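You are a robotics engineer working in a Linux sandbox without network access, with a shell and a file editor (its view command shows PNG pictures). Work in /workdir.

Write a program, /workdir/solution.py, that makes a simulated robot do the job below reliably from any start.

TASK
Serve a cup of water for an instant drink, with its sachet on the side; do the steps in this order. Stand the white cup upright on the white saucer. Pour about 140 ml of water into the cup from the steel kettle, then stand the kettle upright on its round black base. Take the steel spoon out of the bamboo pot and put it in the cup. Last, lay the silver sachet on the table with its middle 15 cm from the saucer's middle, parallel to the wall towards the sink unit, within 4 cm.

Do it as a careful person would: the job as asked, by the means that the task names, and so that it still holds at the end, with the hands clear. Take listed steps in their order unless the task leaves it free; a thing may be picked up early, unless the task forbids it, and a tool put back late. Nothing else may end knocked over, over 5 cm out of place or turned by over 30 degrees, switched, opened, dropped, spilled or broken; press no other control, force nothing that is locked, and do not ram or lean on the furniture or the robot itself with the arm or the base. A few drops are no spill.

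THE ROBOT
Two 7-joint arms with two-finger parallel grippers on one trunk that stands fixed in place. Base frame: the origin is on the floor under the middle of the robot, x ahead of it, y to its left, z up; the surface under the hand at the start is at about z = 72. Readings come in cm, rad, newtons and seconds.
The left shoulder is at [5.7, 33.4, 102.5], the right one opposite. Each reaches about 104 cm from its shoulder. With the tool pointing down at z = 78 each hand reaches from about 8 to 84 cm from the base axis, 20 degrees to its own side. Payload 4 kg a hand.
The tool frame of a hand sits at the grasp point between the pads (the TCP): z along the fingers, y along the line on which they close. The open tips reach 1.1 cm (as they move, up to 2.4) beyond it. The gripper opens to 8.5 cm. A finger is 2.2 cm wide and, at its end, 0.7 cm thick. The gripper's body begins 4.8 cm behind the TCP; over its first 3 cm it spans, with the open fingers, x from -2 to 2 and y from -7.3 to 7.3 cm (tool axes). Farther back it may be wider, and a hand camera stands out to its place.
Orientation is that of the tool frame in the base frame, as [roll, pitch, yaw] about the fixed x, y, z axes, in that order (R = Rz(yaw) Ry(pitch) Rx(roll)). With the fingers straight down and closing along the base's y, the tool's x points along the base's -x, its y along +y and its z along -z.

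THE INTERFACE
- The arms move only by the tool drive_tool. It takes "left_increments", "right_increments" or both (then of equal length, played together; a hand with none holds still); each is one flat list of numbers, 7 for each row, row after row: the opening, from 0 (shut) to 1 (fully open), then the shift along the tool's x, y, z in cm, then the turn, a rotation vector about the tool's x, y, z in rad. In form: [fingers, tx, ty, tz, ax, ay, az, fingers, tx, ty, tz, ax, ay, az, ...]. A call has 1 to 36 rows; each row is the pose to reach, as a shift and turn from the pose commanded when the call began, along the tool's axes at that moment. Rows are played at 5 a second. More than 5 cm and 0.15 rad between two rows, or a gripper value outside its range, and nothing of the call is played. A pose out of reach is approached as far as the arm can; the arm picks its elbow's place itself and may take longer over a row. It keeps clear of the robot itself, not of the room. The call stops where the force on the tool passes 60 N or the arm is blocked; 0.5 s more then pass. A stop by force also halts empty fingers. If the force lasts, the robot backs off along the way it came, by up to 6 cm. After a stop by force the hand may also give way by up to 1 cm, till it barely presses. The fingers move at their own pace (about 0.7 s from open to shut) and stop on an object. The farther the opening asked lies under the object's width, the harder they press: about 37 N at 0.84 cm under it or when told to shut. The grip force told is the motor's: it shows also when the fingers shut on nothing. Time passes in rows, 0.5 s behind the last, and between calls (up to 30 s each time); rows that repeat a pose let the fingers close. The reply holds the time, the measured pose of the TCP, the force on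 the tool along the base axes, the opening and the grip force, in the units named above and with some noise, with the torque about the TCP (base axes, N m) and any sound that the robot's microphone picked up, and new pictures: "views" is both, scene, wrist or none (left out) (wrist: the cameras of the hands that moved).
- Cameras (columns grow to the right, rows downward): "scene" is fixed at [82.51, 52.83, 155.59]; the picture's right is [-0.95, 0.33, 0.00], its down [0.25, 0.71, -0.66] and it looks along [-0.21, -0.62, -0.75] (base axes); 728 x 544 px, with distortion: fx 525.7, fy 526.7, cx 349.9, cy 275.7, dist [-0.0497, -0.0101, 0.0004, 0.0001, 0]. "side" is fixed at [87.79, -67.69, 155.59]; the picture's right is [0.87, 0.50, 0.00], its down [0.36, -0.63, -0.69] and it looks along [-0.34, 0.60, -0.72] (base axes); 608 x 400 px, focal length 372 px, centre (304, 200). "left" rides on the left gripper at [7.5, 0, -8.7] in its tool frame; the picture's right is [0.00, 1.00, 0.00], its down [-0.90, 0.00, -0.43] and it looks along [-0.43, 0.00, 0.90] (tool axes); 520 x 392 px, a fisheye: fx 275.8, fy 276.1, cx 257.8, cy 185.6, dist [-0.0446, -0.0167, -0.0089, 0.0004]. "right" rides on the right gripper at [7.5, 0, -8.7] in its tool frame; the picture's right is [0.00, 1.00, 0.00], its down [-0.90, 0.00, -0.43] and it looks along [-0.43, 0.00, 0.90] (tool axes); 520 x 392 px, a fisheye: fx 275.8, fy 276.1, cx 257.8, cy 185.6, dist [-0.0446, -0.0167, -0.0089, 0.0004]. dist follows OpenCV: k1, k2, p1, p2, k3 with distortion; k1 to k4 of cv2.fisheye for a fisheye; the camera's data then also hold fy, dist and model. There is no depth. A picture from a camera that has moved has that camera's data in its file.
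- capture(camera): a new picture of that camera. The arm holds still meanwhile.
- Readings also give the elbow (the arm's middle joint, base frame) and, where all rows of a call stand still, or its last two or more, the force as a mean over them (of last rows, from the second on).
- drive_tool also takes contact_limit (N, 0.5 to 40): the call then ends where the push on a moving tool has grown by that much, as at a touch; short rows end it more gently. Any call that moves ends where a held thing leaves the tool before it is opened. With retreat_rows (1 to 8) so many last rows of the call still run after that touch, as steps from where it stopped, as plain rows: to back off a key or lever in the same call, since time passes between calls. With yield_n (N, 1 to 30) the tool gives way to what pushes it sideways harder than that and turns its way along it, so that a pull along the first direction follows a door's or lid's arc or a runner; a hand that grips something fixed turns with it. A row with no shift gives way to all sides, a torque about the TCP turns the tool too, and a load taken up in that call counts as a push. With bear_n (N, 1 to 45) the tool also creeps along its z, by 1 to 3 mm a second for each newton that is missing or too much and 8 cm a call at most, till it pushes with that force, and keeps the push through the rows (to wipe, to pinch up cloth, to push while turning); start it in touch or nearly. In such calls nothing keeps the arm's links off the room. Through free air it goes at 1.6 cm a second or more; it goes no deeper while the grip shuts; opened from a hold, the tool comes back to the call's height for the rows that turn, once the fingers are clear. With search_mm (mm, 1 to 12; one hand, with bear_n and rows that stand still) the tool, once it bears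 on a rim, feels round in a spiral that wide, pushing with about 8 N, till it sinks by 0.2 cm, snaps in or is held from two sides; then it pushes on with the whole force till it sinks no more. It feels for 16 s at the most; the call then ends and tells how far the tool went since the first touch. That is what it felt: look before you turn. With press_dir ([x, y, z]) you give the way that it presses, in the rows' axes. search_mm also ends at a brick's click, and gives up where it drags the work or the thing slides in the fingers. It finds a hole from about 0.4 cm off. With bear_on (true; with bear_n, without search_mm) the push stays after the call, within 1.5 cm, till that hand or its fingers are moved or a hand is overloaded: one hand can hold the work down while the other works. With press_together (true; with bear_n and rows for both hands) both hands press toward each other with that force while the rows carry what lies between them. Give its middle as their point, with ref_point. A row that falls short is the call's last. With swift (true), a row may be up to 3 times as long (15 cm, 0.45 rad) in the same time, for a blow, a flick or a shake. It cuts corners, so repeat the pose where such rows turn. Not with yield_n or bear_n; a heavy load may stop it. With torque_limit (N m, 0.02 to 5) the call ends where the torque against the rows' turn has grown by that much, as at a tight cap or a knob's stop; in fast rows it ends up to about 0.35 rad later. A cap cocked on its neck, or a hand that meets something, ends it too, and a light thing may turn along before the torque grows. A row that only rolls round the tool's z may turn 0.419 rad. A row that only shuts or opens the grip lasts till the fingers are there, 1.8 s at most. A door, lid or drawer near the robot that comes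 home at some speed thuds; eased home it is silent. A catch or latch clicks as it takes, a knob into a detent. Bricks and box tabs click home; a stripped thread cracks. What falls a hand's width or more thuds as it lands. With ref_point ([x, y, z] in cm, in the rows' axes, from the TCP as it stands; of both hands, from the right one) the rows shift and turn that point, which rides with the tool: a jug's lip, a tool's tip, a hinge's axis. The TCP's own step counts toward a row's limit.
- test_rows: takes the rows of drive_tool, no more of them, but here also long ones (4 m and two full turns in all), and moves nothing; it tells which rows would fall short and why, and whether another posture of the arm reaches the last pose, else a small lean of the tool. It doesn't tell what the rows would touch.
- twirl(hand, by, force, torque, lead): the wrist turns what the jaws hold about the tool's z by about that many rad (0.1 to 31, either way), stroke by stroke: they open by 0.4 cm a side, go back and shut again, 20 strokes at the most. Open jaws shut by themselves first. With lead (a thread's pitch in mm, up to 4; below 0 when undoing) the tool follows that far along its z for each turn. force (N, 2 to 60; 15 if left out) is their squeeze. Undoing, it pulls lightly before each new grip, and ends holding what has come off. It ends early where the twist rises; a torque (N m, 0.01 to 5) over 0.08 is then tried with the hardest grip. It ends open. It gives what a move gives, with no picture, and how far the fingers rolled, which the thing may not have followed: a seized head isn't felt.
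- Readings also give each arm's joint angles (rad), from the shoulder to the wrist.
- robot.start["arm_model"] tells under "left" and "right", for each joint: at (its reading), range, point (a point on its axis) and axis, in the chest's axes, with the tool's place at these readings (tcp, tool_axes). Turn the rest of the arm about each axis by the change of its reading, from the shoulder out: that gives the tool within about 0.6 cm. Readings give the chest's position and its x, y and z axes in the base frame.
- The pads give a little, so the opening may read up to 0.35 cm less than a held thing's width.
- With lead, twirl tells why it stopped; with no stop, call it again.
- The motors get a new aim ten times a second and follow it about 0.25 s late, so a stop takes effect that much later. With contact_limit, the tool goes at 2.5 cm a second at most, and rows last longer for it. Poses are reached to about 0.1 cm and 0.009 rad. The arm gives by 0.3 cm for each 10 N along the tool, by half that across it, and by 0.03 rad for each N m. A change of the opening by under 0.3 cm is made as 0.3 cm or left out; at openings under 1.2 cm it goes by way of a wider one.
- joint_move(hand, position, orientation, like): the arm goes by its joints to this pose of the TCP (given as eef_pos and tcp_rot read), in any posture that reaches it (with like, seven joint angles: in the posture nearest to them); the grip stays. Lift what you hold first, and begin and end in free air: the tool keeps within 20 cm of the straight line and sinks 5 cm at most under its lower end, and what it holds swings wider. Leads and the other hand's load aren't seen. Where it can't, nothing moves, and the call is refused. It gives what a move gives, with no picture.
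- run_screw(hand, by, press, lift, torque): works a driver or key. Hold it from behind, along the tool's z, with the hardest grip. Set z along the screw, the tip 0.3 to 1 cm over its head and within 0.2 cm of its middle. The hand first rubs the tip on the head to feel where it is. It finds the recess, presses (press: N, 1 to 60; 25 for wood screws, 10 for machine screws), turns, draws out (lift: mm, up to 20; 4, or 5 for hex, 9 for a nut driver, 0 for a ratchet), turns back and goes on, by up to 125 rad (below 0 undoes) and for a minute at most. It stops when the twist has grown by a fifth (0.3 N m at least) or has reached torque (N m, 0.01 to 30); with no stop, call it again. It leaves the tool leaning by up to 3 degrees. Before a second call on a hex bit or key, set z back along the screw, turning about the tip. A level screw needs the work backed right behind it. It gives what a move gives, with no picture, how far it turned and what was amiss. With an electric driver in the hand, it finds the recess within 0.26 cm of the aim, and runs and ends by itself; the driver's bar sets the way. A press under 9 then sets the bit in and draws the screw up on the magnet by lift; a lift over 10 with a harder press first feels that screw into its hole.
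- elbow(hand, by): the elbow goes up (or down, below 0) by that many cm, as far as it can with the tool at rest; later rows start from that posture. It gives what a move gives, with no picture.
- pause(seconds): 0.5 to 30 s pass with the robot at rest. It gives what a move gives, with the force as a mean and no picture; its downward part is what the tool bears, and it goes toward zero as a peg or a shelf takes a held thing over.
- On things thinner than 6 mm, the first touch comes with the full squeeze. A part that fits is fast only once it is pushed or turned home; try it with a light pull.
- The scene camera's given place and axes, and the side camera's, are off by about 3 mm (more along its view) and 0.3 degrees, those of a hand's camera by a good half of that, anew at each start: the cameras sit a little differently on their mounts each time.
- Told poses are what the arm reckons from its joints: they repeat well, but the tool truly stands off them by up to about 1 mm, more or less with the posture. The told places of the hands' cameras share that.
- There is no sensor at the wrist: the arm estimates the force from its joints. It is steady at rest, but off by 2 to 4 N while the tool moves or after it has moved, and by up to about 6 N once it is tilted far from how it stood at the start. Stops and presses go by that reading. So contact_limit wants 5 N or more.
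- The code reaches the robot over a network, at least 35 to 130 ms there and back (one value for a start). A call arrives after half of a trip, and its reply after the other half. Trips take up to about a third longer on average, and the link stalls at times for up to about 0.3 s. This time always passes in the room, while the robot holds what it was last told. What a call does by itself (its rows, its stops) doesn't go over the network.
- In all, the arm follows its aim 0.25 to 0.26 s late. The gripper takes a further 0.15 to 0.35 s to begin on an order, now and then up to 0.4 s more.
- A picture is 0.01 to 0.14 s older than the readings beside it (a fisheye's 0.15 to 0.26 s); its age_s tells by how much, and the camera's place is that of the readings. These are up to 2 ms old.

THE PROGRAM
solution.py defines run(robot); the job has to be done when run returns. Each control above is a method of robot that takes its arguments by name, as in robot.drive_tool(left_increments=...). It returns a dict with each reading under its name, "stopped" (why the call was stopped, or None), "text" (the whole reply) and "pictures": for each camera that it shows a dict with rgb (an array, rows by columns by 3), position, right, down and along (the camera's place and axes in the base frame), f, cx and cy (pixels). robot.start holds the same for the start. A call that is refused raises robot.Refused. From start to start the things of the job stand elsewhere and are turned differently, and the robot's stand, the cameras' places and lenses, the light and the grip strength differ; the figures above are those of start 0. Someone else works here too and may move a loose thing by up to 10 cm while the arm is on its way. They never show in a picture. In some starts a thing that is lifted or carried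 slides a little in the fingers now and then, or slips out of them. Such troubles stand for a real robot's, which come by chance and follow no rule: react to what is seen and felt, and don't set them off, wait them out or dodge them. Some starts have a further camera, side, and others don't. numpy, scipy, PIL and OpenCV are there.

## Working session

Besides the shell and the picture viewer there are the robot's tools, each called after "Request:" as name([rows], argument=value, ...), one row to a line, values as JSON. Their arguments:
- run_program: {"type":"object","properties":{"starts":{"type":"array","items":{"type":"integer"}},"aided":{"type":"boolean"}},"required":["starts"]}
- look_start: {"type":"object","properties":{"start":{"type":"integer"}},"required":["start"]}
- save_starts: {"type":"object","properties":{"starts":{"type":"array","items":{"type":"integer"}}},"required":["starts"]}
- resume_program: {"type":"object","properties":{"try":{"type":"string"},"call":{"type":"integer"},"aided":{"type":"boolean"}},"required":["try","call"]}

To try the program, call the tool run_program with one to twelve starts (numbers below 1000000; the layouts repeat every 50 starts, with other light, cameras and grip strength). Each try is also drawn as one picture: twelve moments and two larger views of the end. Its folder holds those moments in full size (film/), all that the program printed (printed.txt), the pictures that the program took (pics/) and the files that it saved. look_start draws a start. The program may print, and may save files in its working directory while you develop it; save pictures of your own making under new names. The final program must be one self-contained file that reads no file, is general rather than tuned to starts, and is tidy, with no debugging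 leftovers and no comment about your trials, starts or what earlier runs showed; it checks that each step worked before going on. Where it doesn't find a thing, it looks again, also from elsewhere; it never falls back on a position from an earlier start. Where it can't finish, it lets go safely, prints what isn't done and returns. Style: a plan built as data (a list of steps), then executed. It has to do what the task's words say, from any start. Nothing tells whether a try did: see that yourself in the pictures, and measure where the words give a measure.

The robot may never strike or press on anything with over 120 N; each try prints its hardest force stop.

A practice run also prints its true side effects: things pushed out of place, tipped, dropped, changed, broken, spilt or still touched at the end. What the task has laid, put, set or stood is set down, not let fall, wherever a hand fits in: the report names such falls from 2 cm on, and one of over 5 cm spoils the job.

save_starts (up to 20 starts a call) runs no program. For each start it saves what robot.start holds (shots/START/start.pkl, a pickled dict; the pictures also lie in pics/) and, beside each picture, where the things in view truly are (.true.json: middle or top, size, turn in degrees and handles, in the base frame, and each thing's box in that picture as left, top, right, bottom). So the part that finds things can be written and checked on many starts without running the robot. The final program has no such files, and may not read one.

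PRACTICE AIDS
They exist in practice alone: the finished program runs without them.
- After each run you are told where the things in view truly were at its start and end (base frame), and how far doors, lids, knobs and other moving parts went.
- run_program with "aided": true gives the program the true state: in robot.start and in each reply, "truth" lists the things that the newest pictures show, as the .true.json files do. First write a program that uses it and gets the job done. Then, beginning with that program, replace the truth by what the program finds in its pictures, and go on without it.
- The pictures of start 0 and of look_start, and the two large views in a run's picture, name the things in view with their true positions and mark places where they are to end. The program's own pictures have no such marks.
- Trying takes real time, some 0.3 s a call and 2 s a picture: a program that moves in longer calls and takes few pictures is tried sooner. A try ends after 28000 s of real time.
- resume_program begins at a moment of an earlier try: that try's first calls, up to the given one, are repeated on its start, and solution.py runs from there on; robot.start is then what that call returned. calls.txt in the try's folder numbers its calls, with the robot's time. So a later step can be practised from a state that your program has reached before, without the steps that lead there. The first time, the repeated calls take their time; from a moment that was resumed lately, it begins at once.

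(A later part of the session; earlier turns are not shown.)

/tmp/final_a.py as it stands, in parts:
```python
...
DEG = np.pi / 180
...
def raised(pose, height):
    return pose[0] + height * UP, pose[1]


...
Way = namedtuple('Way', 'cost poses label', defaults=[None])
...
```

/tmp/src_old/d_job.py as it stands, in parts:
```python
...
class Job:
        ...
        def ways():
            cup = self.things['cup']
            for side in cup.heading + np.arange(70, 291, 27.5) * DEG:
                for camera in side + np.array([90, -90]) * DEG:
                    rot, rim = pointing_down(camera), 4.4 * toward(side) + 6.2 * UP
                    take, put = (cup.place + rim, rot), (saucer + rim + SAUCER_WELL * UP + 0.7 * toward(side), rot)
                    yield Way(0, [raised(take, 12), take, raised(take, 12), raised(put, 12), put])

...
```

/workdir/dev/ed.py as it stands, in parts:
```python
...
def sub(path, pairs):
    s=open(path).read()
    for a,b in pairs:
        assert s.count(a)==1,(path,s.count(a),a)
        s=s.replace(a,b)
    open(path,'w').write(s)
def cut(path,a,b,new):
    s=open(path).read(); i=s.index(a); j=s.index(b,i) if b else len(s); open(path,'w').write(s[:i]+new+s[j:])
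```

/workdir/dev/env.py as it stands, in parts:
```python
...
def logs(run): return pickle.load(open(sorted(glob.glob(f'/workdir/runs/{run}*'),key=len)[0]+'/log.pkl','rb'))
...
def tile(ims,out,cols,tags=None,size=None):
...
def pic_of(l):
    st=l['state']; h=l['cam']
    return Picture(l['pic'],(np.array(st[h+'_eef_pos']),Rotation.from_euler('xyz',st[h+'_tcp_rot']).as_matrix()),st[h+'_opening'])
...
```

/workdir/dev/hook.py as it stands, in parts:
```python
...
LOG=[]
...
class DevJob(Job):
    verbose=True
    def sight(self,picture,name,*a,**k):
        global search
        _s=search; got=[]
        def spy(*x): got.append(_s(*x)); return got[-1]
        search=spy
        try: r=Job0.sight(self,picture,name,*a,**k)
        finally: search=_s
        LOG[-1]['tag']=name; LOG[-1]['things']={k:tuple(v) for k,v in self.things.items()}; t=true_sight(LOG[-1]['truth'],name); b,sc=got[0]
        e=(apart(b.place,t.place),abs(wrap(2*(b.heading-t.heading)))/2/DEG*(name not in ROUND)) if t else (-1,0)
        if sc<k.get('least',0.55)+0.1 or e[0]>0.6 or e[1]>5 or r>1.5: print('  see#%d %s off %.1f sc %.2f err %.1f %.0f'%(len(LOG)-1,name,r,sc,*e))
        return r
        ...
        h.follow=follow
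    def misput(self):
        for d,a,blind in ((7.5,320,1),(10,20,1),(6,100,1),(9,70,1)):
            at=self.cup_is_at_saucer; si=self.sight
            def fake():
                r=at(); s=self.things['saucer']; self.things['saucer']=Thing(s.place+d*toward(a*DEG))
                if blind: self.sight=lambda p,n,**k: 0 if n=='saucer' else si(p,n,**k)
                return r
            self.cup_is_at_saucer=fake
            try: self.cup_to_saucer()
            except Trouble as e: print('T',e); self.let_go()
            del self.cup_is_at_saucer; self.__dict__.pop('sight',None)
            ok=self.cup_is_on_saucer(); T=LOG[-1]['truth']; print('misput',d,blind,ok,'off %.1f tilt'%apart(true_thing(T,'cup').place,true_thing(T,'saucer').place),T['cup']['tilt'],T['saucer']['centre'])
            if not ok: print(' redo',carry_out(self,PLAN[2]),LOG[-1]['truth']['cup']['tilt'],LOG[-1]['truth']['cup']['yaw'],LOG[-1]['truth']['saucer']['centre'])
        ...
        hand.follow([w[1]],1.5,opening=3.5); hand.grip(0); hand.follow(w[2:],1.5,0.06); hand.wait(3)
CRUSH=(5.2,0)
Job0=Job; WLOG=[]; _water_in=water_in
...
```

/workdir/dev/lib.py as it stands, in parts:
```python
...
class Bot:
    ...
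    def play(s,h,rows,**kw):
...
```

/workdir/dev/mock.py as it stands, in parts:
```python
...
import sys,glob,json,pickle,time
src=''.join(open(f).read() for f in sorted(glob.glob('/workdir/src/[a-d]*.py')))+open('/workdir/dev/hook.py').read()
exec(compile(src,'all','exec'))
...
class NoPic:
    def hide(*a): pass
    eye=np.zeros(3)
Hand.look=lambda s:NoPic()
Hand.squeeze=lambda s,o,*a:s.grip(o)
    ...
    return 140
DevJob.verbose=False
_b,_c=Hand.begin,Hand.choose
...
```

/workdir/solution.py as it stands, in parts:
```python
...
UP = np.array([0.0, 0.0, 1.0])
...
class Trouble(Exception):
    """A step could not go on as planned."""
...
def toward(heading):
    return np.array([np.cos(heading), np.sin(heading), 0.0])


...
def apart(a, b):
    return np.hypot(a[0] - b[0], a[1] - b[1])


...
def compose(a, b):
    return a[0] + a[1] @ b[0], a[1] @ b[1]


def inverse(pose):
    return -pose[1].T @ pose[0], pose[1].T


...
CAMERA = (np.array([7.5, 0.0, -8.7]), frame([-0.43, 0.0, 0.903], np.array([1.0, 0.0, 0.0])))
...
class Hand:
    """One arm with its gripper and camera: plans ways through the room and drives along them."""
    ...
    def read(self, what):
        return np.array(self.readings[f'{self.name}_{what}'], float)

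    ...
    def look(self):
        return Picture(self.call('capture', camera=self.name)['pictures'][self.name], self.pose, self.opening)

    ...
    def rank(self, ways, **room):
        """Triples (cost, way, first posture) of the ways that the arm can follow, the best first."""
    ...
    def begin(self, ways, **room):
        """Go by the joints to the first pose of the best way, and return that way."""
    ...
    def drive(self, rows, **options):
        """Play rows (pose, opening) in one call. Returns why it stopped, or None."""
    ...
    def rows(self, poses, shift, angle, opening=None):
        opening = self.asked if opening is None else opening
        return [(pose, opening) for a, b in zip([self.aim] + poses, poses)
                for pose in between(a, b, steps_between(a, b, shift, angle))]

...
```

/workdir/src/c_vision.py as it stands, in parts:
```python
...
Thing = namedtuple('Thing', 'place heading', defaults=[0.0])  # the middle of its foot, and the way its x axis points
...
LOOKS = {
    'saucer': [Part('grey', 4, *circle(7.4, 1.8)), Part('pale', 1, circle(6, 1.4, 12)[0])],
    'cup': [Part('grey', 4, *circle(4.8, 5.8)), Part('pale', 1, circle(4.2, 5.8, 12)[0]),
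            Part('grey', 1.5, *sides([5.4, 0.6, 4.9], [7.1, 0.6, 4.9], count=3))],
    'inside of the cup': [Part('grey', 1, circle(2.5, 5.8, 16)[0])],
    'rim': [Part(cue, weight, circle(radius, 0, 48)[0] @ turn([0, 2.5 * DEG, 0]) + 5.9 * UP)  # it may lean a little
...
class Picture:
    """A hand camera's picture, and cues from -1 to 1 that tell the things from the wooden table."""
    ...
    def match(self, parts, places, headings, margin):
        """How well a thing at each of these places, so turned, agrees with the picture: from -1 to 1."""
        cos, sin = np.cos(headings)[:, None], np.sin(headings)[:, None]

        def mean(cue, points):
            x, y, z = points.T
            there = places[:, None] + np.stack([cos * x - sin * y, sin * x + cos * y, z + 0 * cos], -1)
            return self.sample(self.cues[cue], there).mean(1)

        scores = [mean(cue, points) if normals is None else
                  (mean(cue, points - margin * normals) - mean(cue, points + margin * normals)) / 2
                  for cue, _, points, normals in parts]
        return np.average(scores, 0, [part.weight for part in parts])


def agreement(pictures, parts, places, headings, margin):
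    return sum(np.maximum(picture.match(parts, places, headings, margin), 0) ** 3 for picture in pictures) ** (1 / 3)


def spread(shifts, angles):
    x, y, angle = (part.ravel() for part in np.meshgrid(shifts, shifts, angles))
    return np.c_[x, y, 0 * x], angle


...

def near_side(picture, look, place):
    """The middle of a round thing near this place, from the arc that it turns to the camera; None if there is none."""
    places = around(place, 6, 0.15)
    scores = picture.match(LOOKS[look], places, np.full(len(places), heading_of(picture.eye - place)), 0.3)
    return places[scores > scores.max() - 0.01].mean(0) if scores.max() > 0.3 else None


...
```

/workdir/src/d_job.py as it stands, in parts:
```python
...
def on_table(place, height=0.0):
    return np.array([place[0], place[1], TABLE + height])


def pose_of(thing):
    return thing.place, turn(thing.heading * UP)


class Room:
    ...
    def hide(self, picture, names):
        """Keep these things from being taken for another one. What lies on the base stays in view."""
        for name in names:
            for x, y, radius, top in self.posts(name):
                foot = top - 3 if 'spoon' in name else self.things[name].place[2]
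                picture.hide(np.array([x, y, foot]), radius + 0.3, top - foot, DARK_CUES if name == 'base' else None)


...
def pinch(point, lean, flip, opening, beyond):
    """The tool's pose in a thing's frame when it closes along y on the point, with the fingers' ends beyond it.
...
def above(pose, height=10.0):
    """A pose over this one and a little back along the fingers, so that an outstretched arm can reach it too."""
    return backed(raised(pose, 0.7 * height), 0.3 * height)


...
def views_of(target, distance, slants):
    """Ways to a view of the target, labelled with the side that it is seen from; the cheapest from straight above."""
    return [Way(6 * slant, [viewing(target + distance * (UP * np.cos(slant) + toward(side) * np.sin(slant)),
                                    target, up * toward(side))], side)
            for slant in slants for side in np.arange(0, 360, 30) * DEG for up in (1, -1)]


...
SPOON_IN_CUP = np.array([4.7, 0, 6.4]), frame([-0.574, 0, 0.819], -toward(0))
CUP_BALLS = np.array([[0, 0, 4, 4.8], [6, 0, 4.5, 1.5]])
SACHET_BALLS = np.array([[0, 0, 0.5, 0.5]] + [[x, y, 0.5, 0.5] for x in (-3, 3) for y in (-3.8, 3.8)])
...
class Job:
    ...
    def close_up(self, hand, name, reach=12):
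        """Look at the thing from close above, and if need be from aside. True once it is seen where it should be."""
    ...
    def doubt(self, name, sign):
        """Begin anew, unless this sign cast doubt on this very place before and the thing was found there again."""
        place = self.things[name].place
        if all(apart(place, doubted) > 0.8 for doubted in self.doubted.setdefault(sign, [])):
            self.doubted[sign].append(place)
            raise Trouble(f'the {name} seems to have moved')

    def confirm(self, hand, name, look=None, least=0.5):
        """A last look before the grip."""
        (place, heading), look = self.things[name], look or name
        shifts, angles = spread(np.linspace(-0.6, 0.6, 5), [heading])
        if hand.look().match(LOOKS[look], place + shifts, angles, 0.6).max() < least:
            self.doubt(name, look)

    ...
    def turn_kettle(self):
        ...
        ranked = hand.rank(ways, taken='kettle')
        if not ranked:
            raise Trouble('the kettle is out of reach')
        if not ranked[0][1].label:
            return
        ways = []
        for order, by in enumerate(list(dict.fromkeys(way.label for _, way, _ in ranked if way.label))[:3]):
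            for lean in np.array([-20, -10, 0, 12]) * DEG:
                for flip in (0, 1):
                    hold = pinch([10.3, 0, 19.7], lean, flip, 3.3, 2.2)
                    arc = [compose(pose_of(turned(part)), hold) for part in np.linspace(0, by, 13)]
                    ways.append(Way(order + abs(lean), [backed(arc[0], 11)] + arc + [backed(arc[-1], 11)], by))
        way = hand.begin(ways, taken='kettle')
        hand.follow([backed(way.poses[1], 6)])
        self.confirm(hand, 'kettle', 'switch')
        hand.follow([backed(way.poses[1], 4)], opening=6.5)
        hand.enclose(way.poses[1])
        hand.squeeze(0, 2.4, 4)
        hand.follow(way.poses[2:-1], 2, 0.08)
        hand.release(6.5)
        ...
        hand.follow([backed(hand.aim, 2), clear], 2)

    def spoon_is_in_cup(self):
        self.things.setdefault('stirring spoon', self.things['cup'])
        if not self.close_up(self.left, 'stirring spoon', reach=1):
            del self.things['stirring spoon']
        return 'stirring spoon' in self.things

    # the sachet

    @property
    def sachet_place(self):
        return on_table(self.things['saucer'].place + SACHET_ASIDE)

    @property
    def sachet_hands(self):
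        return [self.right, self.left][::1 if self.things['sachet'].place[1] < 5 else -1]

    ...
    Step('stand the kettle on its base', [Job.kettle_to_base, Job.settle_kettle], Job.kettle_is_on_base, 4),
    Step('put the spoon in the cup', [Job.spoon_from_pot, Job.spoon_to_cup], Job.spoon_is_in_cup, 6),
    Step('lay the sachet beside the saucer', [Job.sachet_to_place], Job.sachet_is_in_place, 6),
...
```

View /tmp/v.png

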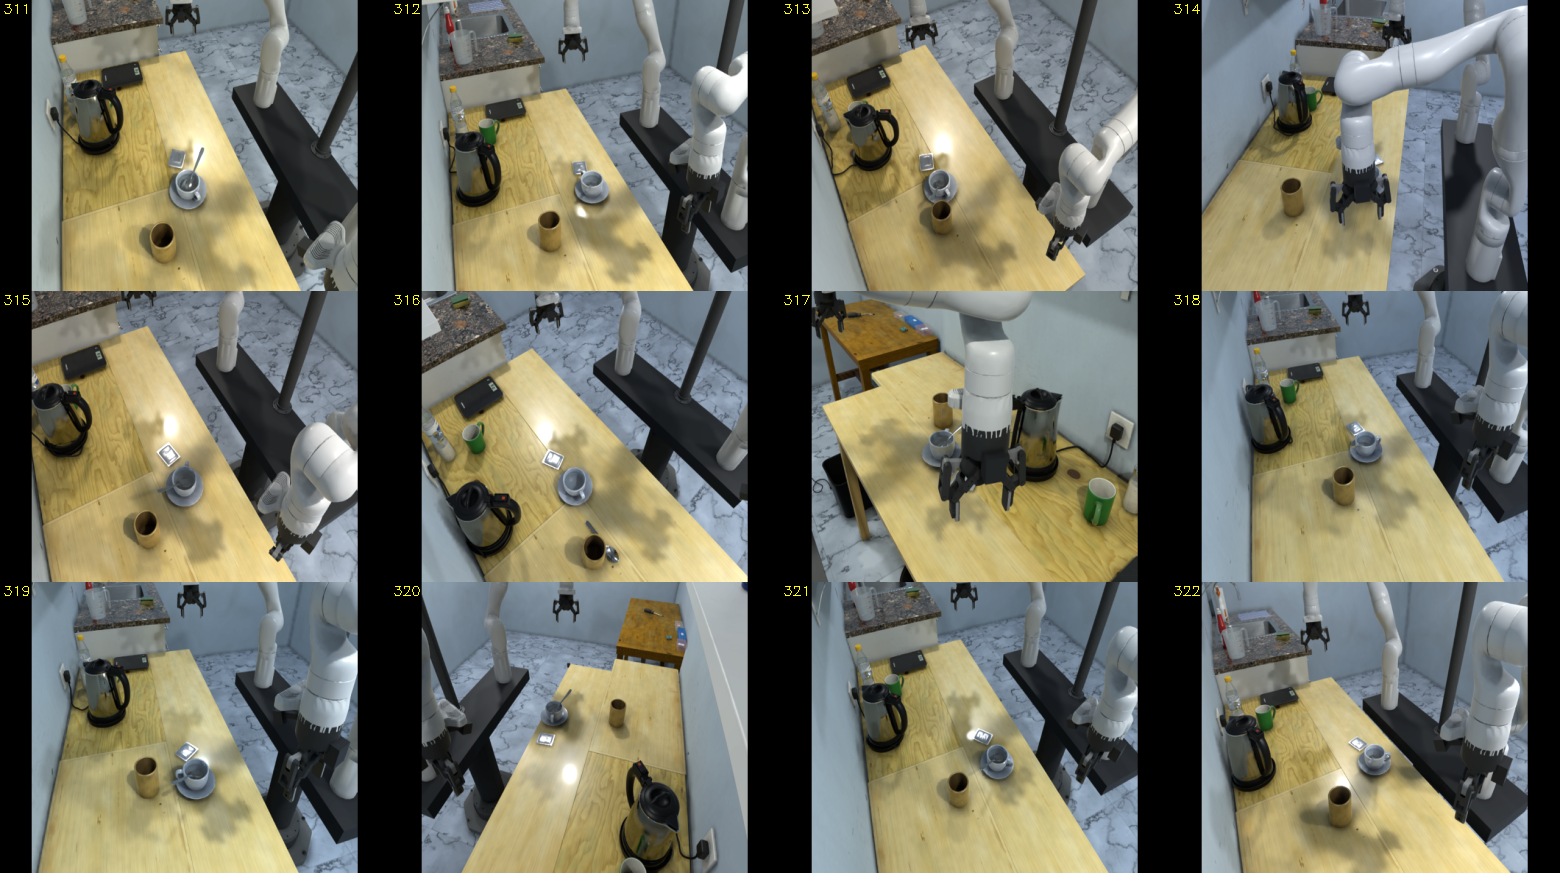

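```bash
cd /workdir && export OMP_NUM_THREADS=1 && cat > /tmp/e.py <<'E'
import sys; sys.path.insert(0,'/workdir/dev')
from ed import *
J='/workdir/src/d_job.py'; H='/workdir/dev/hook.py'
cut(J,"    def spoon_is_in_cup(self):","    # the sachet\n",'''    def spoon_shows_from_aside(self):
        """Whether its handle stands over the cup's rim in another view too: in one, it may only seem to."""
        (cup, heading), eye = self.things['stirring spoon'], compose(self.left.pose, CAMERA)[0]
        handle, across = cup + 9 * toward(heading) + 9 * UP, toward(heading + np.pi / 2)
        views = views_of(handle, 24, (0, 0.3, 0.6))
        for way in (across, -across):
            aside = [view for view in views if (compose(view.poses[0], CAMERA)[0] - eye) @ way > 7]
            if self.left.rank(aside):
                self.left.begin(aside)
                if self.left.look().fits('stirring spoon', self.things['stirring spoon']) > 0.4:
                    return True
        return False

    def spoon_is_in_cup(self):
        was_put = 'stirring spoon' in self.things  # or else it slipped out of the fingers on the way
        self.things.setdefault('stirring spoon', self.things['cup'])
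        if not (self.close_up(self.left, 'stirring spoon', reach=1) and (was_put or self.spoon_shows_from_aside())):
            del self.things['stirring spoon']
        return 'stirring spoon' in self.things

''')
sub(J,[('''        (place, heading), look = self.things[name], look or name
        shifts, angles = spread(np.linspace(-0.6, 0.6, 5), [heading])
        if hand.look().match(LOOKS[look], place + shifts, angles, 0.6).max() < least:
            self.doubt(name, look)''','''        if hand.look().fits(look or name, self.things[name]) < least:
            self.doubt(name, look or name)'''),("Job.spoon_is_in_cup, 6)","Job.spoon_is_in_cup, 10)")])
sub('/workdir/src/c_vision.py',[('''        return np.average(scores, 0, [part.weight for part in parts])
''','''        return np.average(scores, 0, [part.weight for part in parts])

    def fits(self, look, thing):
        """How well the thing agrees with the picture, given a little play."""
        shifts, angles = spread(np.linspace(-0.6, 0.6, 5), [thing.heading])
        return self.match(LOOKS[look], thing.place + shifts, angles, 0.6).max()
''')])
sub(H,[("    def misput(self):",'''    def dropper(self):
        """let the spoon fall at chosen points of its way to the cup"""
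        h=self.left; f=Hand.follow; n=int(abs(self.things['cup'].place[0])*7)%4
        todo=DROPS[n:]+DROPS[:n]
        def follow(poses,*a,**k):
            if h.taken_at and len(poses)==3 and a==(3.5,0.14) and todo:
                d=todo.pop(0); rows=h.rows(poses[:2],*a); hold=compose(inverse(compose(pose_of(Thing(np.zeros(3))),pinch([-2.6,0,0],0,0,1,0))),(np.array([6.,0,0]),np.eye(3)))[0]
                cup=self.things['cup'].place
                def bowl(r): return min((apart(r[0][0]+r[0][1]@(hold*[s,1,1]),cup),) for s in (1,-1) if (r[0][1]@(hold*[s,1,1]))[2]<0.5)[0]
                i=next((i for i,r in enumerate(rows) if i>2 and bowl(r)<d),len(rows)-1)
                h.drive(rows[:i+1]+[(rows[i][0],3.0)]*3); h.taken_at=None; h.look(); t=LOG[-1]['truth'].get('spoon'); LOG[-1]['tag']='dropped'
                print('  DROP at %.1f:'%bowl(rows[i]),t and ((np.array(t['centre'])-on_table(cup)).round(1),t['yaw'],t.get('tilt')))
                raise Trouble('dropped')
            f(h,poses,*a,**k)
        h.follow=follow
    def spoon_shows_from_aside(self):
        f=Picture.fits; got=[]
        def spy(*a): got.append(f(*a)); return got[-1]
        Picture.fits=spy
        try: r=Job0.spoon_shows_from_aside(self)
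        finally: Picture.fits=f
        print('  aside',r,np.round(got,2)); return r
    def misput(self):'''),("CRUSH=(5.2,0)","CRUSH=(5.2,0); DROPS=[12,9,7,5.5]")])
sub('/workdir/dev/mock.py',[("    def hide(*a): pass\n","    def hide(*a): pass\n    def fits(*a): return 1\n")])
E
python3 /tmp/e.py; python3 dev/lint.py; python3 dev/mock.py '[16,3]' 0 2 dropper 5 2>&1 | tail -5;  dev/build.sh 0 2 dropper 5 withdraw; python3 - <<'E'
s=open('/workdir/solution.py').read().replace("Job.spoon_is_in_cup, 10)","Job.spoon_is_in_cup, 5)").replace("    verbose=True","    verbose=False")
open('/workdir/solution.py','w').write(s)
E
```

```text
once: ['run']
1409 lines
16: 150 120 90 60 90 120 120 300 330 397 210 sim 118 (jm 25) cpu 4 kettle -15
3: 300 300 90 60 240 300 300 300 330 22 30 sim 115 (jm 26) cpu 4 kettle -133
bad []
```

Request:
run_program(starts=[0,1,3,4,17,25], aided=true)

```text
start 0: the program ran to its end; ended at 193 s after 135 calls; force stops 0; side effects: none; picture: runs/045_start0/film.png
truly, at the start (base frame, cm): cup middle [64.8, 25.8, 75.0], turned 114.0 degrees; saucer middle [48.3, 7.2, 72.9], turned -90.0 degrees; electric kettle middle [49.8, -36.2, 82.9], turned -114.0 degrees; kettle base top [95.8, -25.8, 73.6], turned 162.0 degrees; spoon middle [78.7, 21.1, 79.9], turned 142.0 degrees; drink sachet middle [80.5, 3.9, 72.5], turned -63.0 degrees; pale worktable top top [77.7, -9.0, 72.0], turned -90.0 degrees; kettle lid middle [51.2, -33.0, 92.6], turned to -0.0 degrees (shut 0.0, open 78.0); kettle switch middle [46.8, -42.7, 93.7], turned to 0.0 degrees (shut 0.0, open 14.0)
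truly, at the end (base frame, cm): cup middle [48.2, 8.2, 75.5], turned 114.0 degrees; saucer middle [48.3, 7.2, 72.9], turned -90.0 degrees; electric kettle middle [49.8, -36.2, 82.9], turned -114.0 degrees; kettle base top [95.8, -25.8, 73.6], turned 162.0 degrees; spoon middle [52.0, 10.1, 78.2], turned -135.0 degrees; drink sachet middle [80.5, 3.9, 72.5], turned -63.0 degrees; pale worktable top top [77.7, -9.0, 72.0], turned -90.0 degrees; kettle switch middle [46.8, -42.7, 93.7], turned to 0.0 degrees (shut 0.0, open 14.0); kettle lid middle [51.2, -33.0, 92.6], turned to -0.0 degrees (shut 0.0, open 78.0)
truly, parts that move: kettle lid turns from 0 (shut) to 78 (open) degrees: -0 at the start, -0 to -0 on the way, -0 at the end; kettle switch turns from 0 (shut) to 14 (open) degrees: 0 at the start, 0 to 0 on the way, 0 at the end
  see#10 saucer off 0.2 sc 0.39 err 0.2 0
Trouble while trying to put the spoon in the cup: the left fingers closed to 0.8 cm.
  see#19 stirring spoon off inf sc 0.19 err -1.0 0
  see#20 stirring spoon off inf sc 0.31 err -1.0 0
  see#22 leaning spoon off inf sc 0.15 err 24.5 58
  see#23 leaning spoon off inf sc 0.23 err 19.5 10
  see#26 spoon off 7.6 sc 0.97 err 0.1 0
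  DROP at 2.8: (array([3.2, 3.3, 6.2]), -135.0, 33)
Trouble while trying to put the spoon in the cup: dropped.
  aside True [0.56]

start 1: the program ran to its end; ended at 458 s after 315 calls; force stops 0; side effects: none; picture: runs/045_start1/film.png
truly, at the start (base frame, cm): cup middle [54.5, 38.1, 75.0], turned 6.0 degrees; saucer middle [42.6, -7.7, 72.9], turned -90.0 degrees; electric kettle middle [47.4, -40.3, 82.9], turned -30.0 degrees; kettle base top [90.6, -21.6, 73.6], turned -114.0 degrees; spoon middle [73.7, 16.1, 79.9], turned 142.0 degrees; drink sachet middle [63.4, 0.7, 72.5], turned -41.0 degrees; pale worktable top top [72.7, -14.0, 72.0], turned -90.0 degrees; kettle lid middle [44.4, -38.6, 92.6], turned to -0.0 degrees (shut 0.0, open 78.0); kettle switch middle [53.6, -43.8, 93.7], turned to 0.0 degrees (shut 0.0, open 14.0)
truly, at the end (base frame, cm): cup middle [43.9, -7.8, 75.5], turned 4.0 degrees; saucer middle [42.6, -7.7, 72.9], turned -90.0 degrees; electric kettle middle [47.4, -40.3, 82.9], turned -30.0 degrees; kettle base top [90.6, -21.6, 73.6], turned -114.0 degrees; spoon middle [43.7, -3.8, 78.1], turned -106.0 degrees; drink sachet middle [63.4, 0.7, 72.5], turned -41.0 degrees; pale worktable top top [72.7, -14.0, 72.0], turned -90.0 degrees; kettle lid middle [44.4, -38.6, 92.6], turned to -0.0 degrees (shut 0.0, open 78.0); kettle switch middle [53.6, -43.8, 93.7], turned to 0.0 degrees (shut 0.0, open 14.0)
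truly, parts that move: kettle lid turns from 0 (shut) to 78 (open) degrees: -0 at the start, -0 to -0 on the way, -0 at the end; kettle switch turns from 0 (shut) to 14 (open) degrees: 0 at the start, 0 to 0 on the way, 0 at the end
  see#10 saucer off 0.2 sc 0.40 err 0.3 0
  DROP at 8.5: (array([ 8.6, 17.7,  0.7]), -120.0, 7)
Trouble while trying to put the spoon in the cup: dropped.
  see#20 stirring spoon off inf sc 0.34 err -1.0 0
  see#21 stirring spoon off inf sc 0.41 err -1.0 0
  see#23 leaning spoon off inf sc 0.14 err 26.4 19
  see#24 leaning spoon off inf sc 0.12 err 26.8 23
  DROP at 4.8: (array([ 5.5, 15.1,  0.7]), -105.0, 6)
Trouble while trying to put the spoon in the cup: dropped.
  see#34 stirring spoon off inf sc 0.27 err -1.0 0
  see#35 stirring spoon off 1.1 sc 0.50 err -1.0 0
  aside False [0.13 0.  ]
  see#39 leaning spoon off inf sc 0.12 err 29.8 0
  see#40 leaning spoon off inf sc 0.03 err 26.3 28
  DROP at 3.8: (array([ 6.8, 14.3,  0.7]), -94.0, 2)
Trouble while trying to put the spoon in the cup: dropped.
  see#50 stirring spoon off inf sc 0.47 err -1.0 0
  see#51 stirring spoon off inf sc 0.55 err -1.0 0
  see#53 leaning spoon off inf sc 0.12 err 29.3 10
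  see#54 leaning spoon off inf sc 0.13 err 25.4 7
  DROP at 10.4: (array([ 5.7, 16.4,  0.7]), -84.0, 7)
Trouble while trying to put the spoon in the cup: dropped.
  see#64 stirring spoon off inf sc 0.34 err -1.0 0
  see#65 stirring spoon off inf sc 0.43 err -1.0 0
  see#67 leaning spoon off inf sc 0.13 err 30.2 23
  see#68 leaning spoon off inf sc 0.05 err 30.5 60

start 3: the program ran to its end; ended at 276 s after 214 calls; force stops 0; side effects: none; picture: runs/045_start3/film.png
truly, at the start (base frame, cm): cup middle [41.3, 23.9, 75.0], turned -113.0 degrees; saucer middle [64.1, 1.2, 72.9], turned -90.0 degrees; electric kettle middle [53.2, -31.2, 82.9], turned -133.0 degrees; kettle base top [93.4, -20.4, 73.6], turned 103.0 degrees; spoon middle [73.7, 21.1, 79.9], turned 142.0 degrees; drink sachet middle [70.8, -22.2, 72.5], turned 100.0 degrees; pale worktable top top [72.7, -9.0, 72.0], turned -90.0 degrees; kettle lid middle [55.6, -28.6, 92.6], turned to -0.0 degrees (shut 0.0, open 78.0); kettle switch middle [48.3, -36.4, 93.7], turned to 0.0 degrees (shut 0.0, open 14.0); bamboo pot middle [75.0, 20.0, 77.0], turned -90.0 degrees; tear strip middle [66.8, -22.9, 72.5], turned 100.0 degrees
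truly, at the end (base frame, cm): cup middle [63.6, -0.2, 75.5], turned -115.0 degrees; saucer middle [64.1, 1.2, 72.9], turned -90.0 degrees; electric kettle middle [53.2, -31.2, 82.9], turned -133.0 degrees; kettle base top [93.4, -20.4, 73.6], turned 103.0 degrees; spoon middle [74.9, 14.4, 72.7], turned -176.0 degrees; drink sachet middle [70.8, -22.2, 72.5], turned 100.0 degrees; pale worktable top top [72.7, -9.0, 72.0], turned -90.0 degrees; kettle switch middle [48.3, -36.4, 93.7], turned to 0.0 degrees (shut 0.0, open 14.0); bamboo pot middle [75.0, 20.0, 77.0], turned -90.0 degrees; kettle lid middle [55.6, -28.6, 92.6], turned to -0.0 degrees (shut 0.0, open 78.0); tear strip middle [66.8, -22.9, 72.5], turned 100.0 degrees
truly, parts that move: kettle lid turns from 0 (shut) to 78 (open) degrees: -0 at the start, -0 to -0 on the way, -0 at the end; kettle switch turns from 0 (shut) to 14 (open) degrees: 0 at the start, 0 to 0 on the way, 0 at the end
  see#10 saucer off 0.1 sc 0.45 err 0.1 0
  DROP at 10.5: (array([10.8, 13.3,  0.7]), -176.0, 7)
Trouble while trying to put the spoon in the cup: dropped.
  see#20 stirring spoon off inf sc 0.22 err -1.0 0
  see#21 stirring spoon off inf sc 0.25 err -1.0 0
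  see#23 leaning spoon off inf sc 0.38 err 6.0 45
  see#24 leaning spoon off inf sc 0.53 err 7.1 60
Trouble while trying to put the spoon in the cup: the left arm finds no clear way.
  see#32 stirring spoon off inf sc 0.22 err -1.0 0
  see#33 stirring spoon off inf sc 0.24 err -1.0 0
  see#35 leaning spoon off inf sc 0.38 err 5.7 42
  see#36 leaning spoon off inf sc 0.45 err 9.2 49
Trouble while trying to put the spoon in the cup: the left arm finds no clear way.
  see#40 stirring spoon off inf sc 0.30 err -1.0 0
  see#41 stirring spoon off inf sc 0.24 err -1.0 0
  see#43 leaning spoon off inf sc 0.41 err 6.7 54
  see#44 leaning spoon off inf sc 0.48 err 8.6 39
Trouble while trying to put the spoon in the cup: the left arm finds no clear way.
  see#48 stirring spoon off inf sc 0.18 err -1.0 0
  see#49 stirring spoon off inf sc 0.22 err -1.0 0
  see#51 leaning spoon off inf sc 0.38 err 5.8 44
  see#52 leaning spoon off inf sc 0.46 err 9.2 49
Trouble while trying to put the spoon in the cup: the left arm finds no clear way.
  see#56 stirring spoon off inf sc 0.29 err -1.0 0
  see#57 stirring spoon off inf sc 0.25 err -1.0 0
TROUBLE in 5 step failed

start 4: the program ran to its end; ended at 431 s after 312 calls; force stops 0; side effects: none; picture: runs/045_start4/film.png
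truly, at the start (base frame, cm): cup middle [46.8, 34.2, 75.0], turned 92.0 degrees; saucer middle [52.5, 3.0, 72.9], turned -90.0 degrees; electric kettle middle [55.2, -33.5, 82.9], turned 53.0 degrees; kettle base top [93.8, -36.9, 73.6], turned -9.0 degrees; spoon middle [73.7, 16.1, 79.9], turned 142.0 degrees; drink sachet middle [94.5, 0.2, 72.5], turned 166.0 degrees; pale worktable top top [72.7, -14.0, 72.0], turned -90.0 degrees; kettle switch middle [59.5, -27.8, 93.7], turned to 0.0 degrees (shut 0.0, open 14.0); kettle lid middle [53.0, -36.3, 92.6], turned to -0.0 degrees (shut 0.0, open 78.0); bamboo pot middle [75.0, 15.0, 77.0], turned -90.0 degrees
truly, at the end (base frame, cm): cup middle [52.3, 4.3, 75.5], turned 95.0 degrees; saucer middle [52.5, 3.0, 72.9], turned -90.0 degrees; electric kettle middle [55.2, -33.5, 82.9], turned 53.0 degrees; kettle base top [93.8, -36.9, 73.6], turned -9.0 degrees; spoon middle [56.6, 3.8, 78.1], turned -167.0 degrees; drink sachet middle [94.5, 0.2, 72.5], turned 166.0 degrees; pale worktable top top [72.7, -14.0, 72.0], turned -90.0 degrees; kettle lid middle [53.0, -36.3, 92.6], turned to -0.0 degrees (shut 0.0, open 78.0); kettle switch middle [59.5, -27.8, 93.7], turned to 0.0 degrees (shut 0.0, open 14.0)
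truly, parts that move: kettle switch turns from 0 (shut) to 14 (open) degrees: 0 at the start, 0 to 0 on the way, 0 at the end; kettle lid turns from 0 (shut) to 78 (open) degrees: -0 at the start, -0 to -0 on the way, -0 at the end
  see#10 saucer off 0.1 sc 0.44 err 0.2 0
  DROP at 5.9: (array([ 4.2, 30.6,  0.7]), 95.0, 7)
Trouble while trying to put the spoon in the cup: dropped.
  see#20 stirring spoon off inf sc 0.09 err -1.0 0
  see#21 stirring spoon off inf sc 0.28 err -1.0 0
  see#23 leaning spoon off inf sc 0.07 err 26.9 76
  see#24 leaning spoon off inf sc 0.07 err 26.5 1
  DROP at 2.8: (array([ 4.8, 26.6,  0.7]), 99.0, 7)
Trouble while trying to put the spoon in the cup: dropped.
  see#34 stirring spoon off inf sc 0.09 err -1.0 0
  see#35 stirring spoon off inf sc 0.27 err -1.0 0
  see#37 leaning spoon off inf sc 0.13 err 25.2 23
  see#38 leaning spoon off inf sc 0.11 err 23.7 1
  DROP at 11.9: (array([ 8.3, 12.3,  0.7]), -176.0, 7)
Trouble while trying to put the spoon in the cup: dropped.
  see#48 stirring spoon off inf sc 0.37 err -1.0 0
  see#49 stirring spoon off inf sc 0.18 err -1.0 0
  see#51 leaning spoon off inf sc 0.15 err 13.1 20
  see#52 leaning spoon off inf sc 0.24 err 11.3 14
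  held#60 spoon 0.68 err 0.5
  DROP at 6.7: (array([9.4, 8.8, 0.7]), 169.0, 7)
Trouble while trying to put the spoon in the cup: dropped.
  see#62 stirring spoon off inf sc 0.21 err -1.0 0
  see#63 stirring spoon off inf sc 0.18 err -1.0 0
  see#65 leaning spoon off inf sc 0.31 err 10.1 62
  see#66 leaning spoon off inf sc 0.20 err 11.6 70

start 17: the program ran to its end; ended at 441 s after 309 calls; force stops 0; side effects: none; picture: runs/045_start17/film.png
truly, at the start (base frame, cm): cup middle [42.5, 12.6, 75.0], turned 39.0 degrees; saucer middle [64.3, 3.2, 72.9], turned -90.0 degrees; electric kettle middle [60.7, -40.2, 82.9], turned -100.0 degrees; kettle base top [89.3, -18.4, 73.6], turned -74.0 degrees; spoon middle [73.7, 21.1, 79.9], turned 142.0 degrees; drink sachet middle [85.8, 4.0, 72.5], turned 122.0 degrees; pale worktable top top [72.7, -9.0, 72.0], turned -90.0 degrees; kettle lid middle [61.2, -36.8, 92.6], turned to -0.0 degrees (shut 0.0, open 78.0); kettle switch middle [59.5, -47.3, 93.7], turned to 0.0 degrees (shut 0.0, open 14.0)
truly, at the end (base frame, cm): cup middle [65.7, 4.2, 75.5], turned 37.0 degrees; saucer middle [64.3, 3.2, 72.9], turned -90.0 degrees; electric kettle middle [60.7, -40.2, 82.9], turned -100.0 degrees; kettle base top [89.3, -18.4, 73.6], turned -74.0 degrees; spoon middle [62.0, 0.0, 78.1], turned 55.0 degrees; drink sachet middle [85.8, 4.0, 72.5], turned 122.0 degrees; pale worktable top top [72.7, -9.0, 72.0], turned -90.0 degrees; kettle switch middle [59.5, -47.3, 93.7], turned to 0.0 degrees (shut 0.0, open 14.0); kettle lid middle [61.2, -36.8, 92.6], turned to -0.0 degrees (shut 0.0, open 78.0)
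truly, parts that move: kettle lid turns from 0 (shut) to 78 (open) degrees: -0 at the start, -0 to -0 on the way, -0 at the end; kettle switch turns from 0 (shut) to 14 (open) degrees: 0 at the start, 0 to 0 on the way, 0 at the end
  see#10 saucer off 0.1 sc 0.50 err 0.1 0
  DROP at 3.9: (array([-10.5,  -0.9,   0.7]), 65.0, 4)
Trouble while trying to put the spoon in the cup: dropped.
  see#20 stirring spoon off inf sc 0.22 err -1.0 0
  see#21 stirring spoon off inf sc 0.32 err -1.0 0
  see#23 leaning spoon off inf sc 0.14 err 30.5 10
  see#24 leaning spoon off inf sc 0.09 err 32.4 10
  DROP at 9.3: (array([-12.3,  -3.3,   0.7]), 62.0, 7)
Trouble while trying to put the spoon in the cup: dropped.
  see#34 stirring spoon off inf sc 0.21 err -1.0 0
  see#35 stirring spoon off inf sc 0.30 err -1.0 0
  see#37 leaning spoon off inf sc 0.10 err 32.9 9
  see#38 leaning spoon off inf sc 0.12 err 32.3 35
  DROP at 7.8: (array([-13. ,  -6.6,   0.7]), 66.0, 6)
Trouble while trying to put the spoon in the cup: dropped.
  see#48 stirring spoon off inf sc 0.24 err -1.0 0
  see#49 stirring spoon off inf sc 0.23 err -1.0 0
  see#51 leaning spoon off inf sc 0.07 err 33.3 74
  see#52 leaning spoon off inf sc 0.24 err 34.1 9
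  DROP at 6.0: (array([-9.6, -7.5,  1.7]), 58.0, 7)
Trouble while trying to put the spoon in the cup: dropped.
  see#62 stirring spoon off 3.2 sc 0.81 err -1.0 0
  see#63 stirring spoon off 2.0 sc 0.65 err -1.0 0
  aside False [0.]
  see#66 leaning spoon off inf sc 0.11 err 33.5 11
  see#67 leaning spoon off inf sc 0.19 err 31.2 45

start 25: the program ran to its end; ended at 489 s after 337 calls; force stops 0; side effects: none; picture: runs/045_start25/film.png
truly, at the start (base frame, cm): cup middle [42.5, 37.9, 75.0], turned -165.0 degrees; saucer middle [44.9, 9.5, 72.9], turned -90.0 degrees; electric kettle middle [56.9, -24.5, 82.9], turned -14.0 degrees; kettle base top [91.5, -12.2, 73.6], turned 121.0 degrees; spoon middle [73.7, 26.1, 79.9], turned 142.0 degrees; drink sachet middle [84.5, 27.1, 72.5], turned 18.0 degrees; pale worktable top top [72.7, -4.0, 72.0], turned -90.0 degrees; kettle lid middle [53.5, -23.6, 92.6], turned to -0.0 degrees (shut 0.0, open 78.0); kettle switch middle [63.8, -26.2, 93.7], turned to 0.0 degrees (shut 0.0, open 14.0); bamboo pot middle [75.0, 25.0, 77.0], turned -90.0 degrees
truly, at the end (base frame, cm): cup middle [43.5, 9.0, 75.5], turned -164.0 degrees; saucer middle [44.9, 9.5, 72.9], turned -90.0 degrees; electric kettle middle [56.9, -24.5, 82.9], turned -14.0 degrees; kettle base top [91.5, -12.2, 73.6], turned 121.0 degrees; spoon middle [50.4, 13.6, 77.8], turned -134.0 degrees; drink sachet middle [84.5, 27.1, 72.5], turned 18.0 degrees; pale worktable top top [72.7, -4.0, 72.0], turned -90.0 degrees; kettle lid middle [53.5, -23.6, 92.6], turned to -0.0 degrees (shut 0.0, open 78.0); bamboo pot middle [75.0, 25.0, 77.0], turned -90.0 degrees; kettle switch middle [63.8, -26.2, 93.7], turned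 to 0.0 degrees (shut 0.0, open 14.0); tear strip middle [83.3, 31.1, 72.5], turned 18.0 degrees; kitchen scale tare button middle [68.4, -70.5, 73.9], slid to -0.0 (shut 0.0, open 0.2)
truly, parts that move: kettle lid turns from 0 (shut) to 78 (open) degrees: -0 at the start, -0 to -0 on the way, -0 at the end; kettle switch turns from 0 (shut) to 14 (open) degrees: 0 at the start, 0 to 0 on the way, 0 at the end; kitchen scale tare button slides from 0 (shut) to 2 (open) mm: -0 at the start, -0 to -0 on the way, -0 at the end
  see#10 saucer off 0.1 sc 0.46 err 0.3 0
  DROP at 8.5: (array([18.5, 30.6,  0.7]), 179.0, 7)
Trouble while trying to put the spoon in the cup: dropped.
  see#20 stirring spoon off inf sc 0.15 err -1.0 0
  see#21 stirring spoon off inf sc 0.15 err -1.0 0
  see#23 leaning spoon off inf sc 0.26 err 21.6 67
  see#24 leaning spoon off inf sc 0.25 err 15.3 31
  DROP at 6.2: (array([18.6, 24.1,  0.7]), 176.0, 6)
Trouble while trying to put the spoon in the cup: dropped.
  see#34 stirring spoon off inf sc 0.19 err -1.0 0
  see#35 stirring spoon off inf sc 0.23 err -1.0 0
  see#37 leaning spoon off inf sc 0.21 err 13.1 49
  see#38 leaning spoon off inf sc 0.27 err 16.4 22
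  DROP at 3.0: (array([5.4, 4. , 5.8]), -133.0, 16)
Trouble while trying to put the spoon in the cup: dropped.
  see#48 stirring spoon off 1.6 sc 0.98 err -1.0 0
  aside False [0.   0.04]
  see#52 leaning spoon off inf sc 0.25 err 28.1 23
  see#53 leaning spoon off inf sc 0.18 err 28.4 3
Trouble while trying to put the spoon in the cup: the spoon is not to be found.
  see#64 stirring spoon off 1.7 sc 1.00 err -1.0 0
  aside False [0.12 0.03]
  see#68 leaning spoon off inf sc 0.26 err 28.1 21
  see#69 leaning spoon off inf sc 0.17 err 28.8 20
  rim#71 False [-0.16 -0.05  0.  ]
Trouble while trying to put the spoon in the cup: the spoon is not to be found.
  aside False [ 0.09 -0.  ]
TROUBLE in 5 step failed
```

```bash
cd /workdir && export OMP_NUM_THREADS=1 && cat > /tmp/t6.py <<'E'
exec(open('/workdir/dev/env.py').read())
ims=[];tags=[]
for r,idx in (('045_start25',(48,49,50)),('045_start3',(28,)),('045_start17',(62,63,64)),('045_start1',(51,))):
    L=logs(r)
    for i in idx: ims.append(L[i]['pic']['rgb']*1.3); tags.append(f'{r[9:]}#{i} '+L[i]['tag'])
tile(ims,'/tmp/v.png',4,tags,(390,294))
E
python3 /tmp/t6.py
```

```text
(no output)
```

View /tmp/v.png

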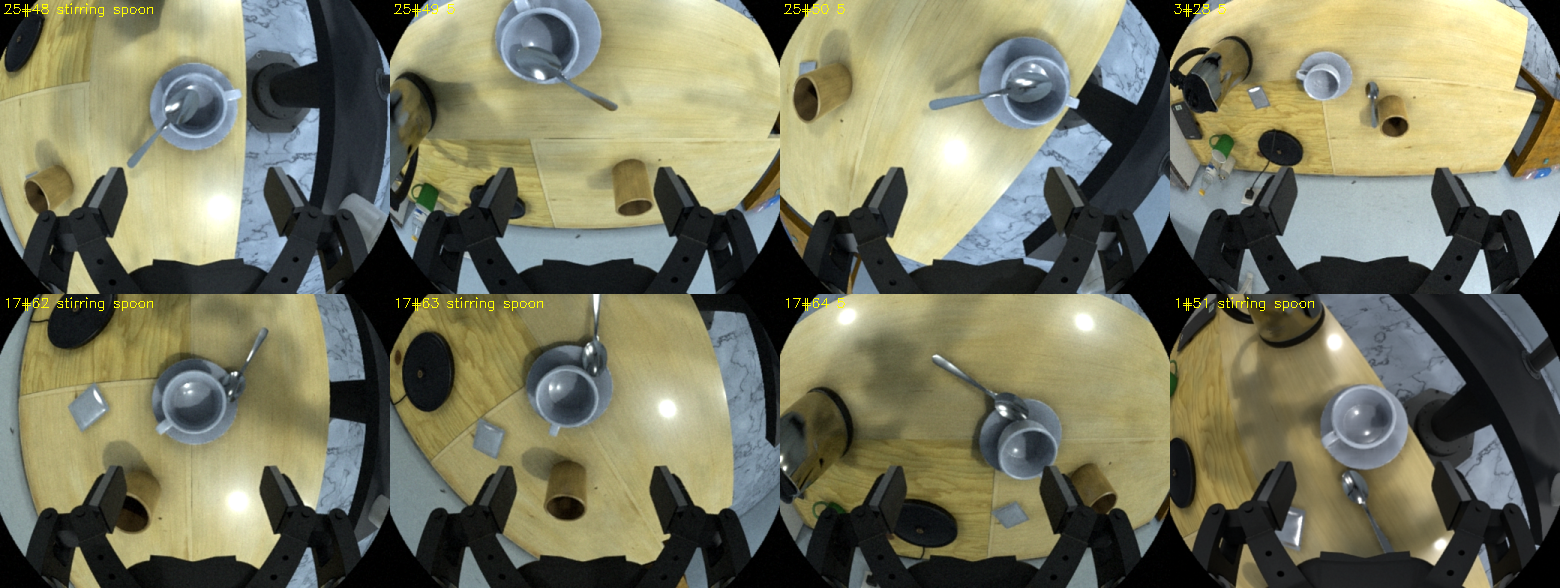

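```bash
cd /workdir && export OMP_NUM_THREADS=1 && cat > /tmp/e.py <<'E'
import sys; sys.path.insert(0,'/workdir/dev')
from ed import *
J='/workdir/src/d_job.py'; H='/workdir/dev/hook.py'; V='/workdir/src/c_vision.py'
sub(V,[('''
    def fits(self, look, thing):
        """How well the thing agrees with the picture, given a little play."""
        shifts, angles = spread(np.linspace(-0.6, 0.6, 5), [thing.heading])
        return self.match(LOOKS[look], thing.place + shifts, angles, 0.6).max()
''',''),
('''def near_side(picture''','''def fits(pictures, look, thing, play, rises=(0,)):
    """How well the thing agrees with the least fitting of the pictures, if it may be a little off its place."""
    shifts, angles = spread(np.arange(-play, play + 0.1, 0.3), [thing.heading])
    return max(np.min([picture.match(LOOKS[look], thing.place + shifts + rise * UP, angles, 0.6)
                       for picture in pictures], 0).max() for rise in rises)


def near_side(picture''')])
sub(J,[("if hand.look().fits(look or name, self.things[name]) < least:","if fits([hand.look()], look or name, self.things[name], 0.6) < least:")])
cut(J,"    def spoon_shows_from_aside(self):","    def spoon_is_in_cup(self):",'''    def spoon_shows_from_aside(self):
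        """Whether its handle is as high as the cup's rim: in one view, a handle on the table may only seem to be."""
        spoon, first = self.things['stirring spoon'], self.left.look()
        views = views_of(spoon.place + 9 * toward(spoon.heading) + 9 * UP, 24, (0, 0.3, 0.6))
        for across in (toward(spoon.heading + np.pi / 2), toward(spoon.heading - np.pi / 2)):
            aside = [view for view in views if (compose(view.poses[0], CAMERA)[0] - first.eye) @ across > 7]
            if self.left.rank(aside):
                self.left.begin(aside)
                if fits([first, self.left.look()], 'stirring spoon', spoon, 2.4, np.arange(-3.5, 2.6, 0.5)) > 0.45:
                    return True
        return False

''')
sub(J,[('''            for flip in (0, 1):
                poses = [compose(pose, pinch([-2.6, 0, 0], 0, flip, 1, 0)) for pose in path]
                ways.append(Way(cost, [raised(poses[0], 12)] + poses + [above(poses[-1])], heading))
''','''            for (along, lean), flip in product(SPOON_GRIPS, (0, 1)):
                hold = pinch([along - 1.1 * np.sign(lean) * np.cos(lean), 0, 1.1 * abs(np.sin(lean))], lean, flip, 1, 0)
                poses = [compose(pose, hold) for pose in path]
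                ways.append(Way(cost + 10 * abs(lean), [raised(poses[0], 12)] + poses + [above(poses[-1])], heading))
'''),
("CUP_BALLS = ","SPOON_GRIPS = [(-2.6, 0), (-3.5, -35 * DEG), (-2.6, 35 * DEG)]  # where on the handle, and the lean if it's hemmed in\nCUP_BALLS = ")])
cut(H,"    def dropper(self):","    def misput(self):",'''    def dropper(self):
        """let the spoon fall at chosen points of its way to the cup"""
        h=self.left; f=Hand.follow; n=int(abs(self.things['cup'].place[0])*7)%len(DROPS); todo=DROPS[n:]+DROPS[:n]; cf=self.confirm; S=[]
        def confirm(hand,name,*a,**k): S[:]=[self.things[name]]; cf(hand,name,*a,**k)
        self.confirm=confirm
        def follow(poses,*a,**k):
            if h.taken_at and len(poses)==3 and a==(3.5,0.14):
                print('  lean %.0f'%(np.arccos(min(1,-h.aim[1][2,2]))/DEG),'g%.2f'%h.opening,end='')
                if todo:
                    d=todo.pop(0); rows=h.rows(poses[:2],*a); b=compose(inverse(h.aim),(S[0].place+6*toward(S[0].heading)+UP,np.eye(3)))
                    cup=self.things['cup'].place; bowl=lambda r:apart(compose(r[0],b)[0],cup)
                    i=next((i for i,r in enumerate(rows) if i>2 and bowl(r)<d),len(rows)-1)
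                    h.drive(rows[:i+1]+[(rows[i][0],3.0)]*3); h.taken_at=None; h.look(); t=LOG[-1]['truth'].get('spoon'); LOG[-1]['tag']='dropped'
                    print('  DROP at %.1f:'%bowl(rows[i]),t and ((np.array(t['centre'])-on_table(cup)).round(1),t['yaw'],t.get('tilt')))
                    raise Trouble('dropped')
            f(h,poses,*a,**k)
        h.follow=follow
    def spoon_shows_from_aside(self):
        global fits
        f=fits; got=[]
        def spy(*a): got.append(f(*a)); return got[-1]
        fits=spy
        try: r=Job0.spoon_shows_from_aside(self)
        finally: fits=f
        print('  aside#%d'%(len(LOG)-1),r,np.round(got,2)); return r
''')
sub(H,[("DROPS=[12,9,7,5.5]","DROPS=[9,7,5.5,4]"),("        if sc<k.get('least',0.55)+0.1 or","        if name in('stirring spoon','leaning spoon') and sc<0.4: return r\n        if sc<k.get('least',0.55)+0.1 or")])
sub('/workdir/dev/mock.py',[("    def fits(*a): return 1\n",""),("cnt=[0]\n","cnt=[0]\ndef fits(*a): return 1\n")])
E
python3 /tmp/e.py; python3 dev/lint.py; cat > /tmp/t7.py <<'E'
exec(open('/workdir/dev/env.py').read())
for r in ('045_start25','045_start17','045_start1','045_start0'):
    L=logs(r)
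    for i,l in enumerate(L[:-1]):
        if l['tag']=='stirring spoon' and L[i+1]['tag']=='5' and L[i+1]['cam']=='left':
            th=Thing(*l['things']['stirring spoon']); j=i+1
            while j<len(L) and L[j]['tag']=='5' and j<i+3:
                t=time.time(); print(r,i,j,'%.2f'%fits([pic_of(l),pic_of(L[j])],'stirring spoon',th,2.4,np.arange(-3.5,2.6,0.5)),L[j]['truth'].get('spoon',{}).get('centre')); j+=1
E
python3 /tmp/t7.py
```

```text
once: ['run']
1412 lines
045_start25 48 49 0.33 [50.4, 13.6, 77.8]
045_start25 48 50 0.69 [50.4, 13.6, 77.8]
045_start25 64 65 0.70 [50.4, 13.6, 77.8]
045_start25 64 66 0.54 [50.4, 13.6, 77.8]
045_start25 81 82 0.67 [50.4, 13.6, 77.8]
045_start25 81 83 0.57 [50.4, 13.6, 77.8]
045_start17 63 64 0.21 [55.0, -4.1, 73.7]
045_start1 35 36 0.36 [48.3, 7.4, 72.7]
045_start1 35 37 0.35 [48.3, 7.4, 72.7]
045_start0 30 31 0.77 [52.0, 10.1, 78.2]
```

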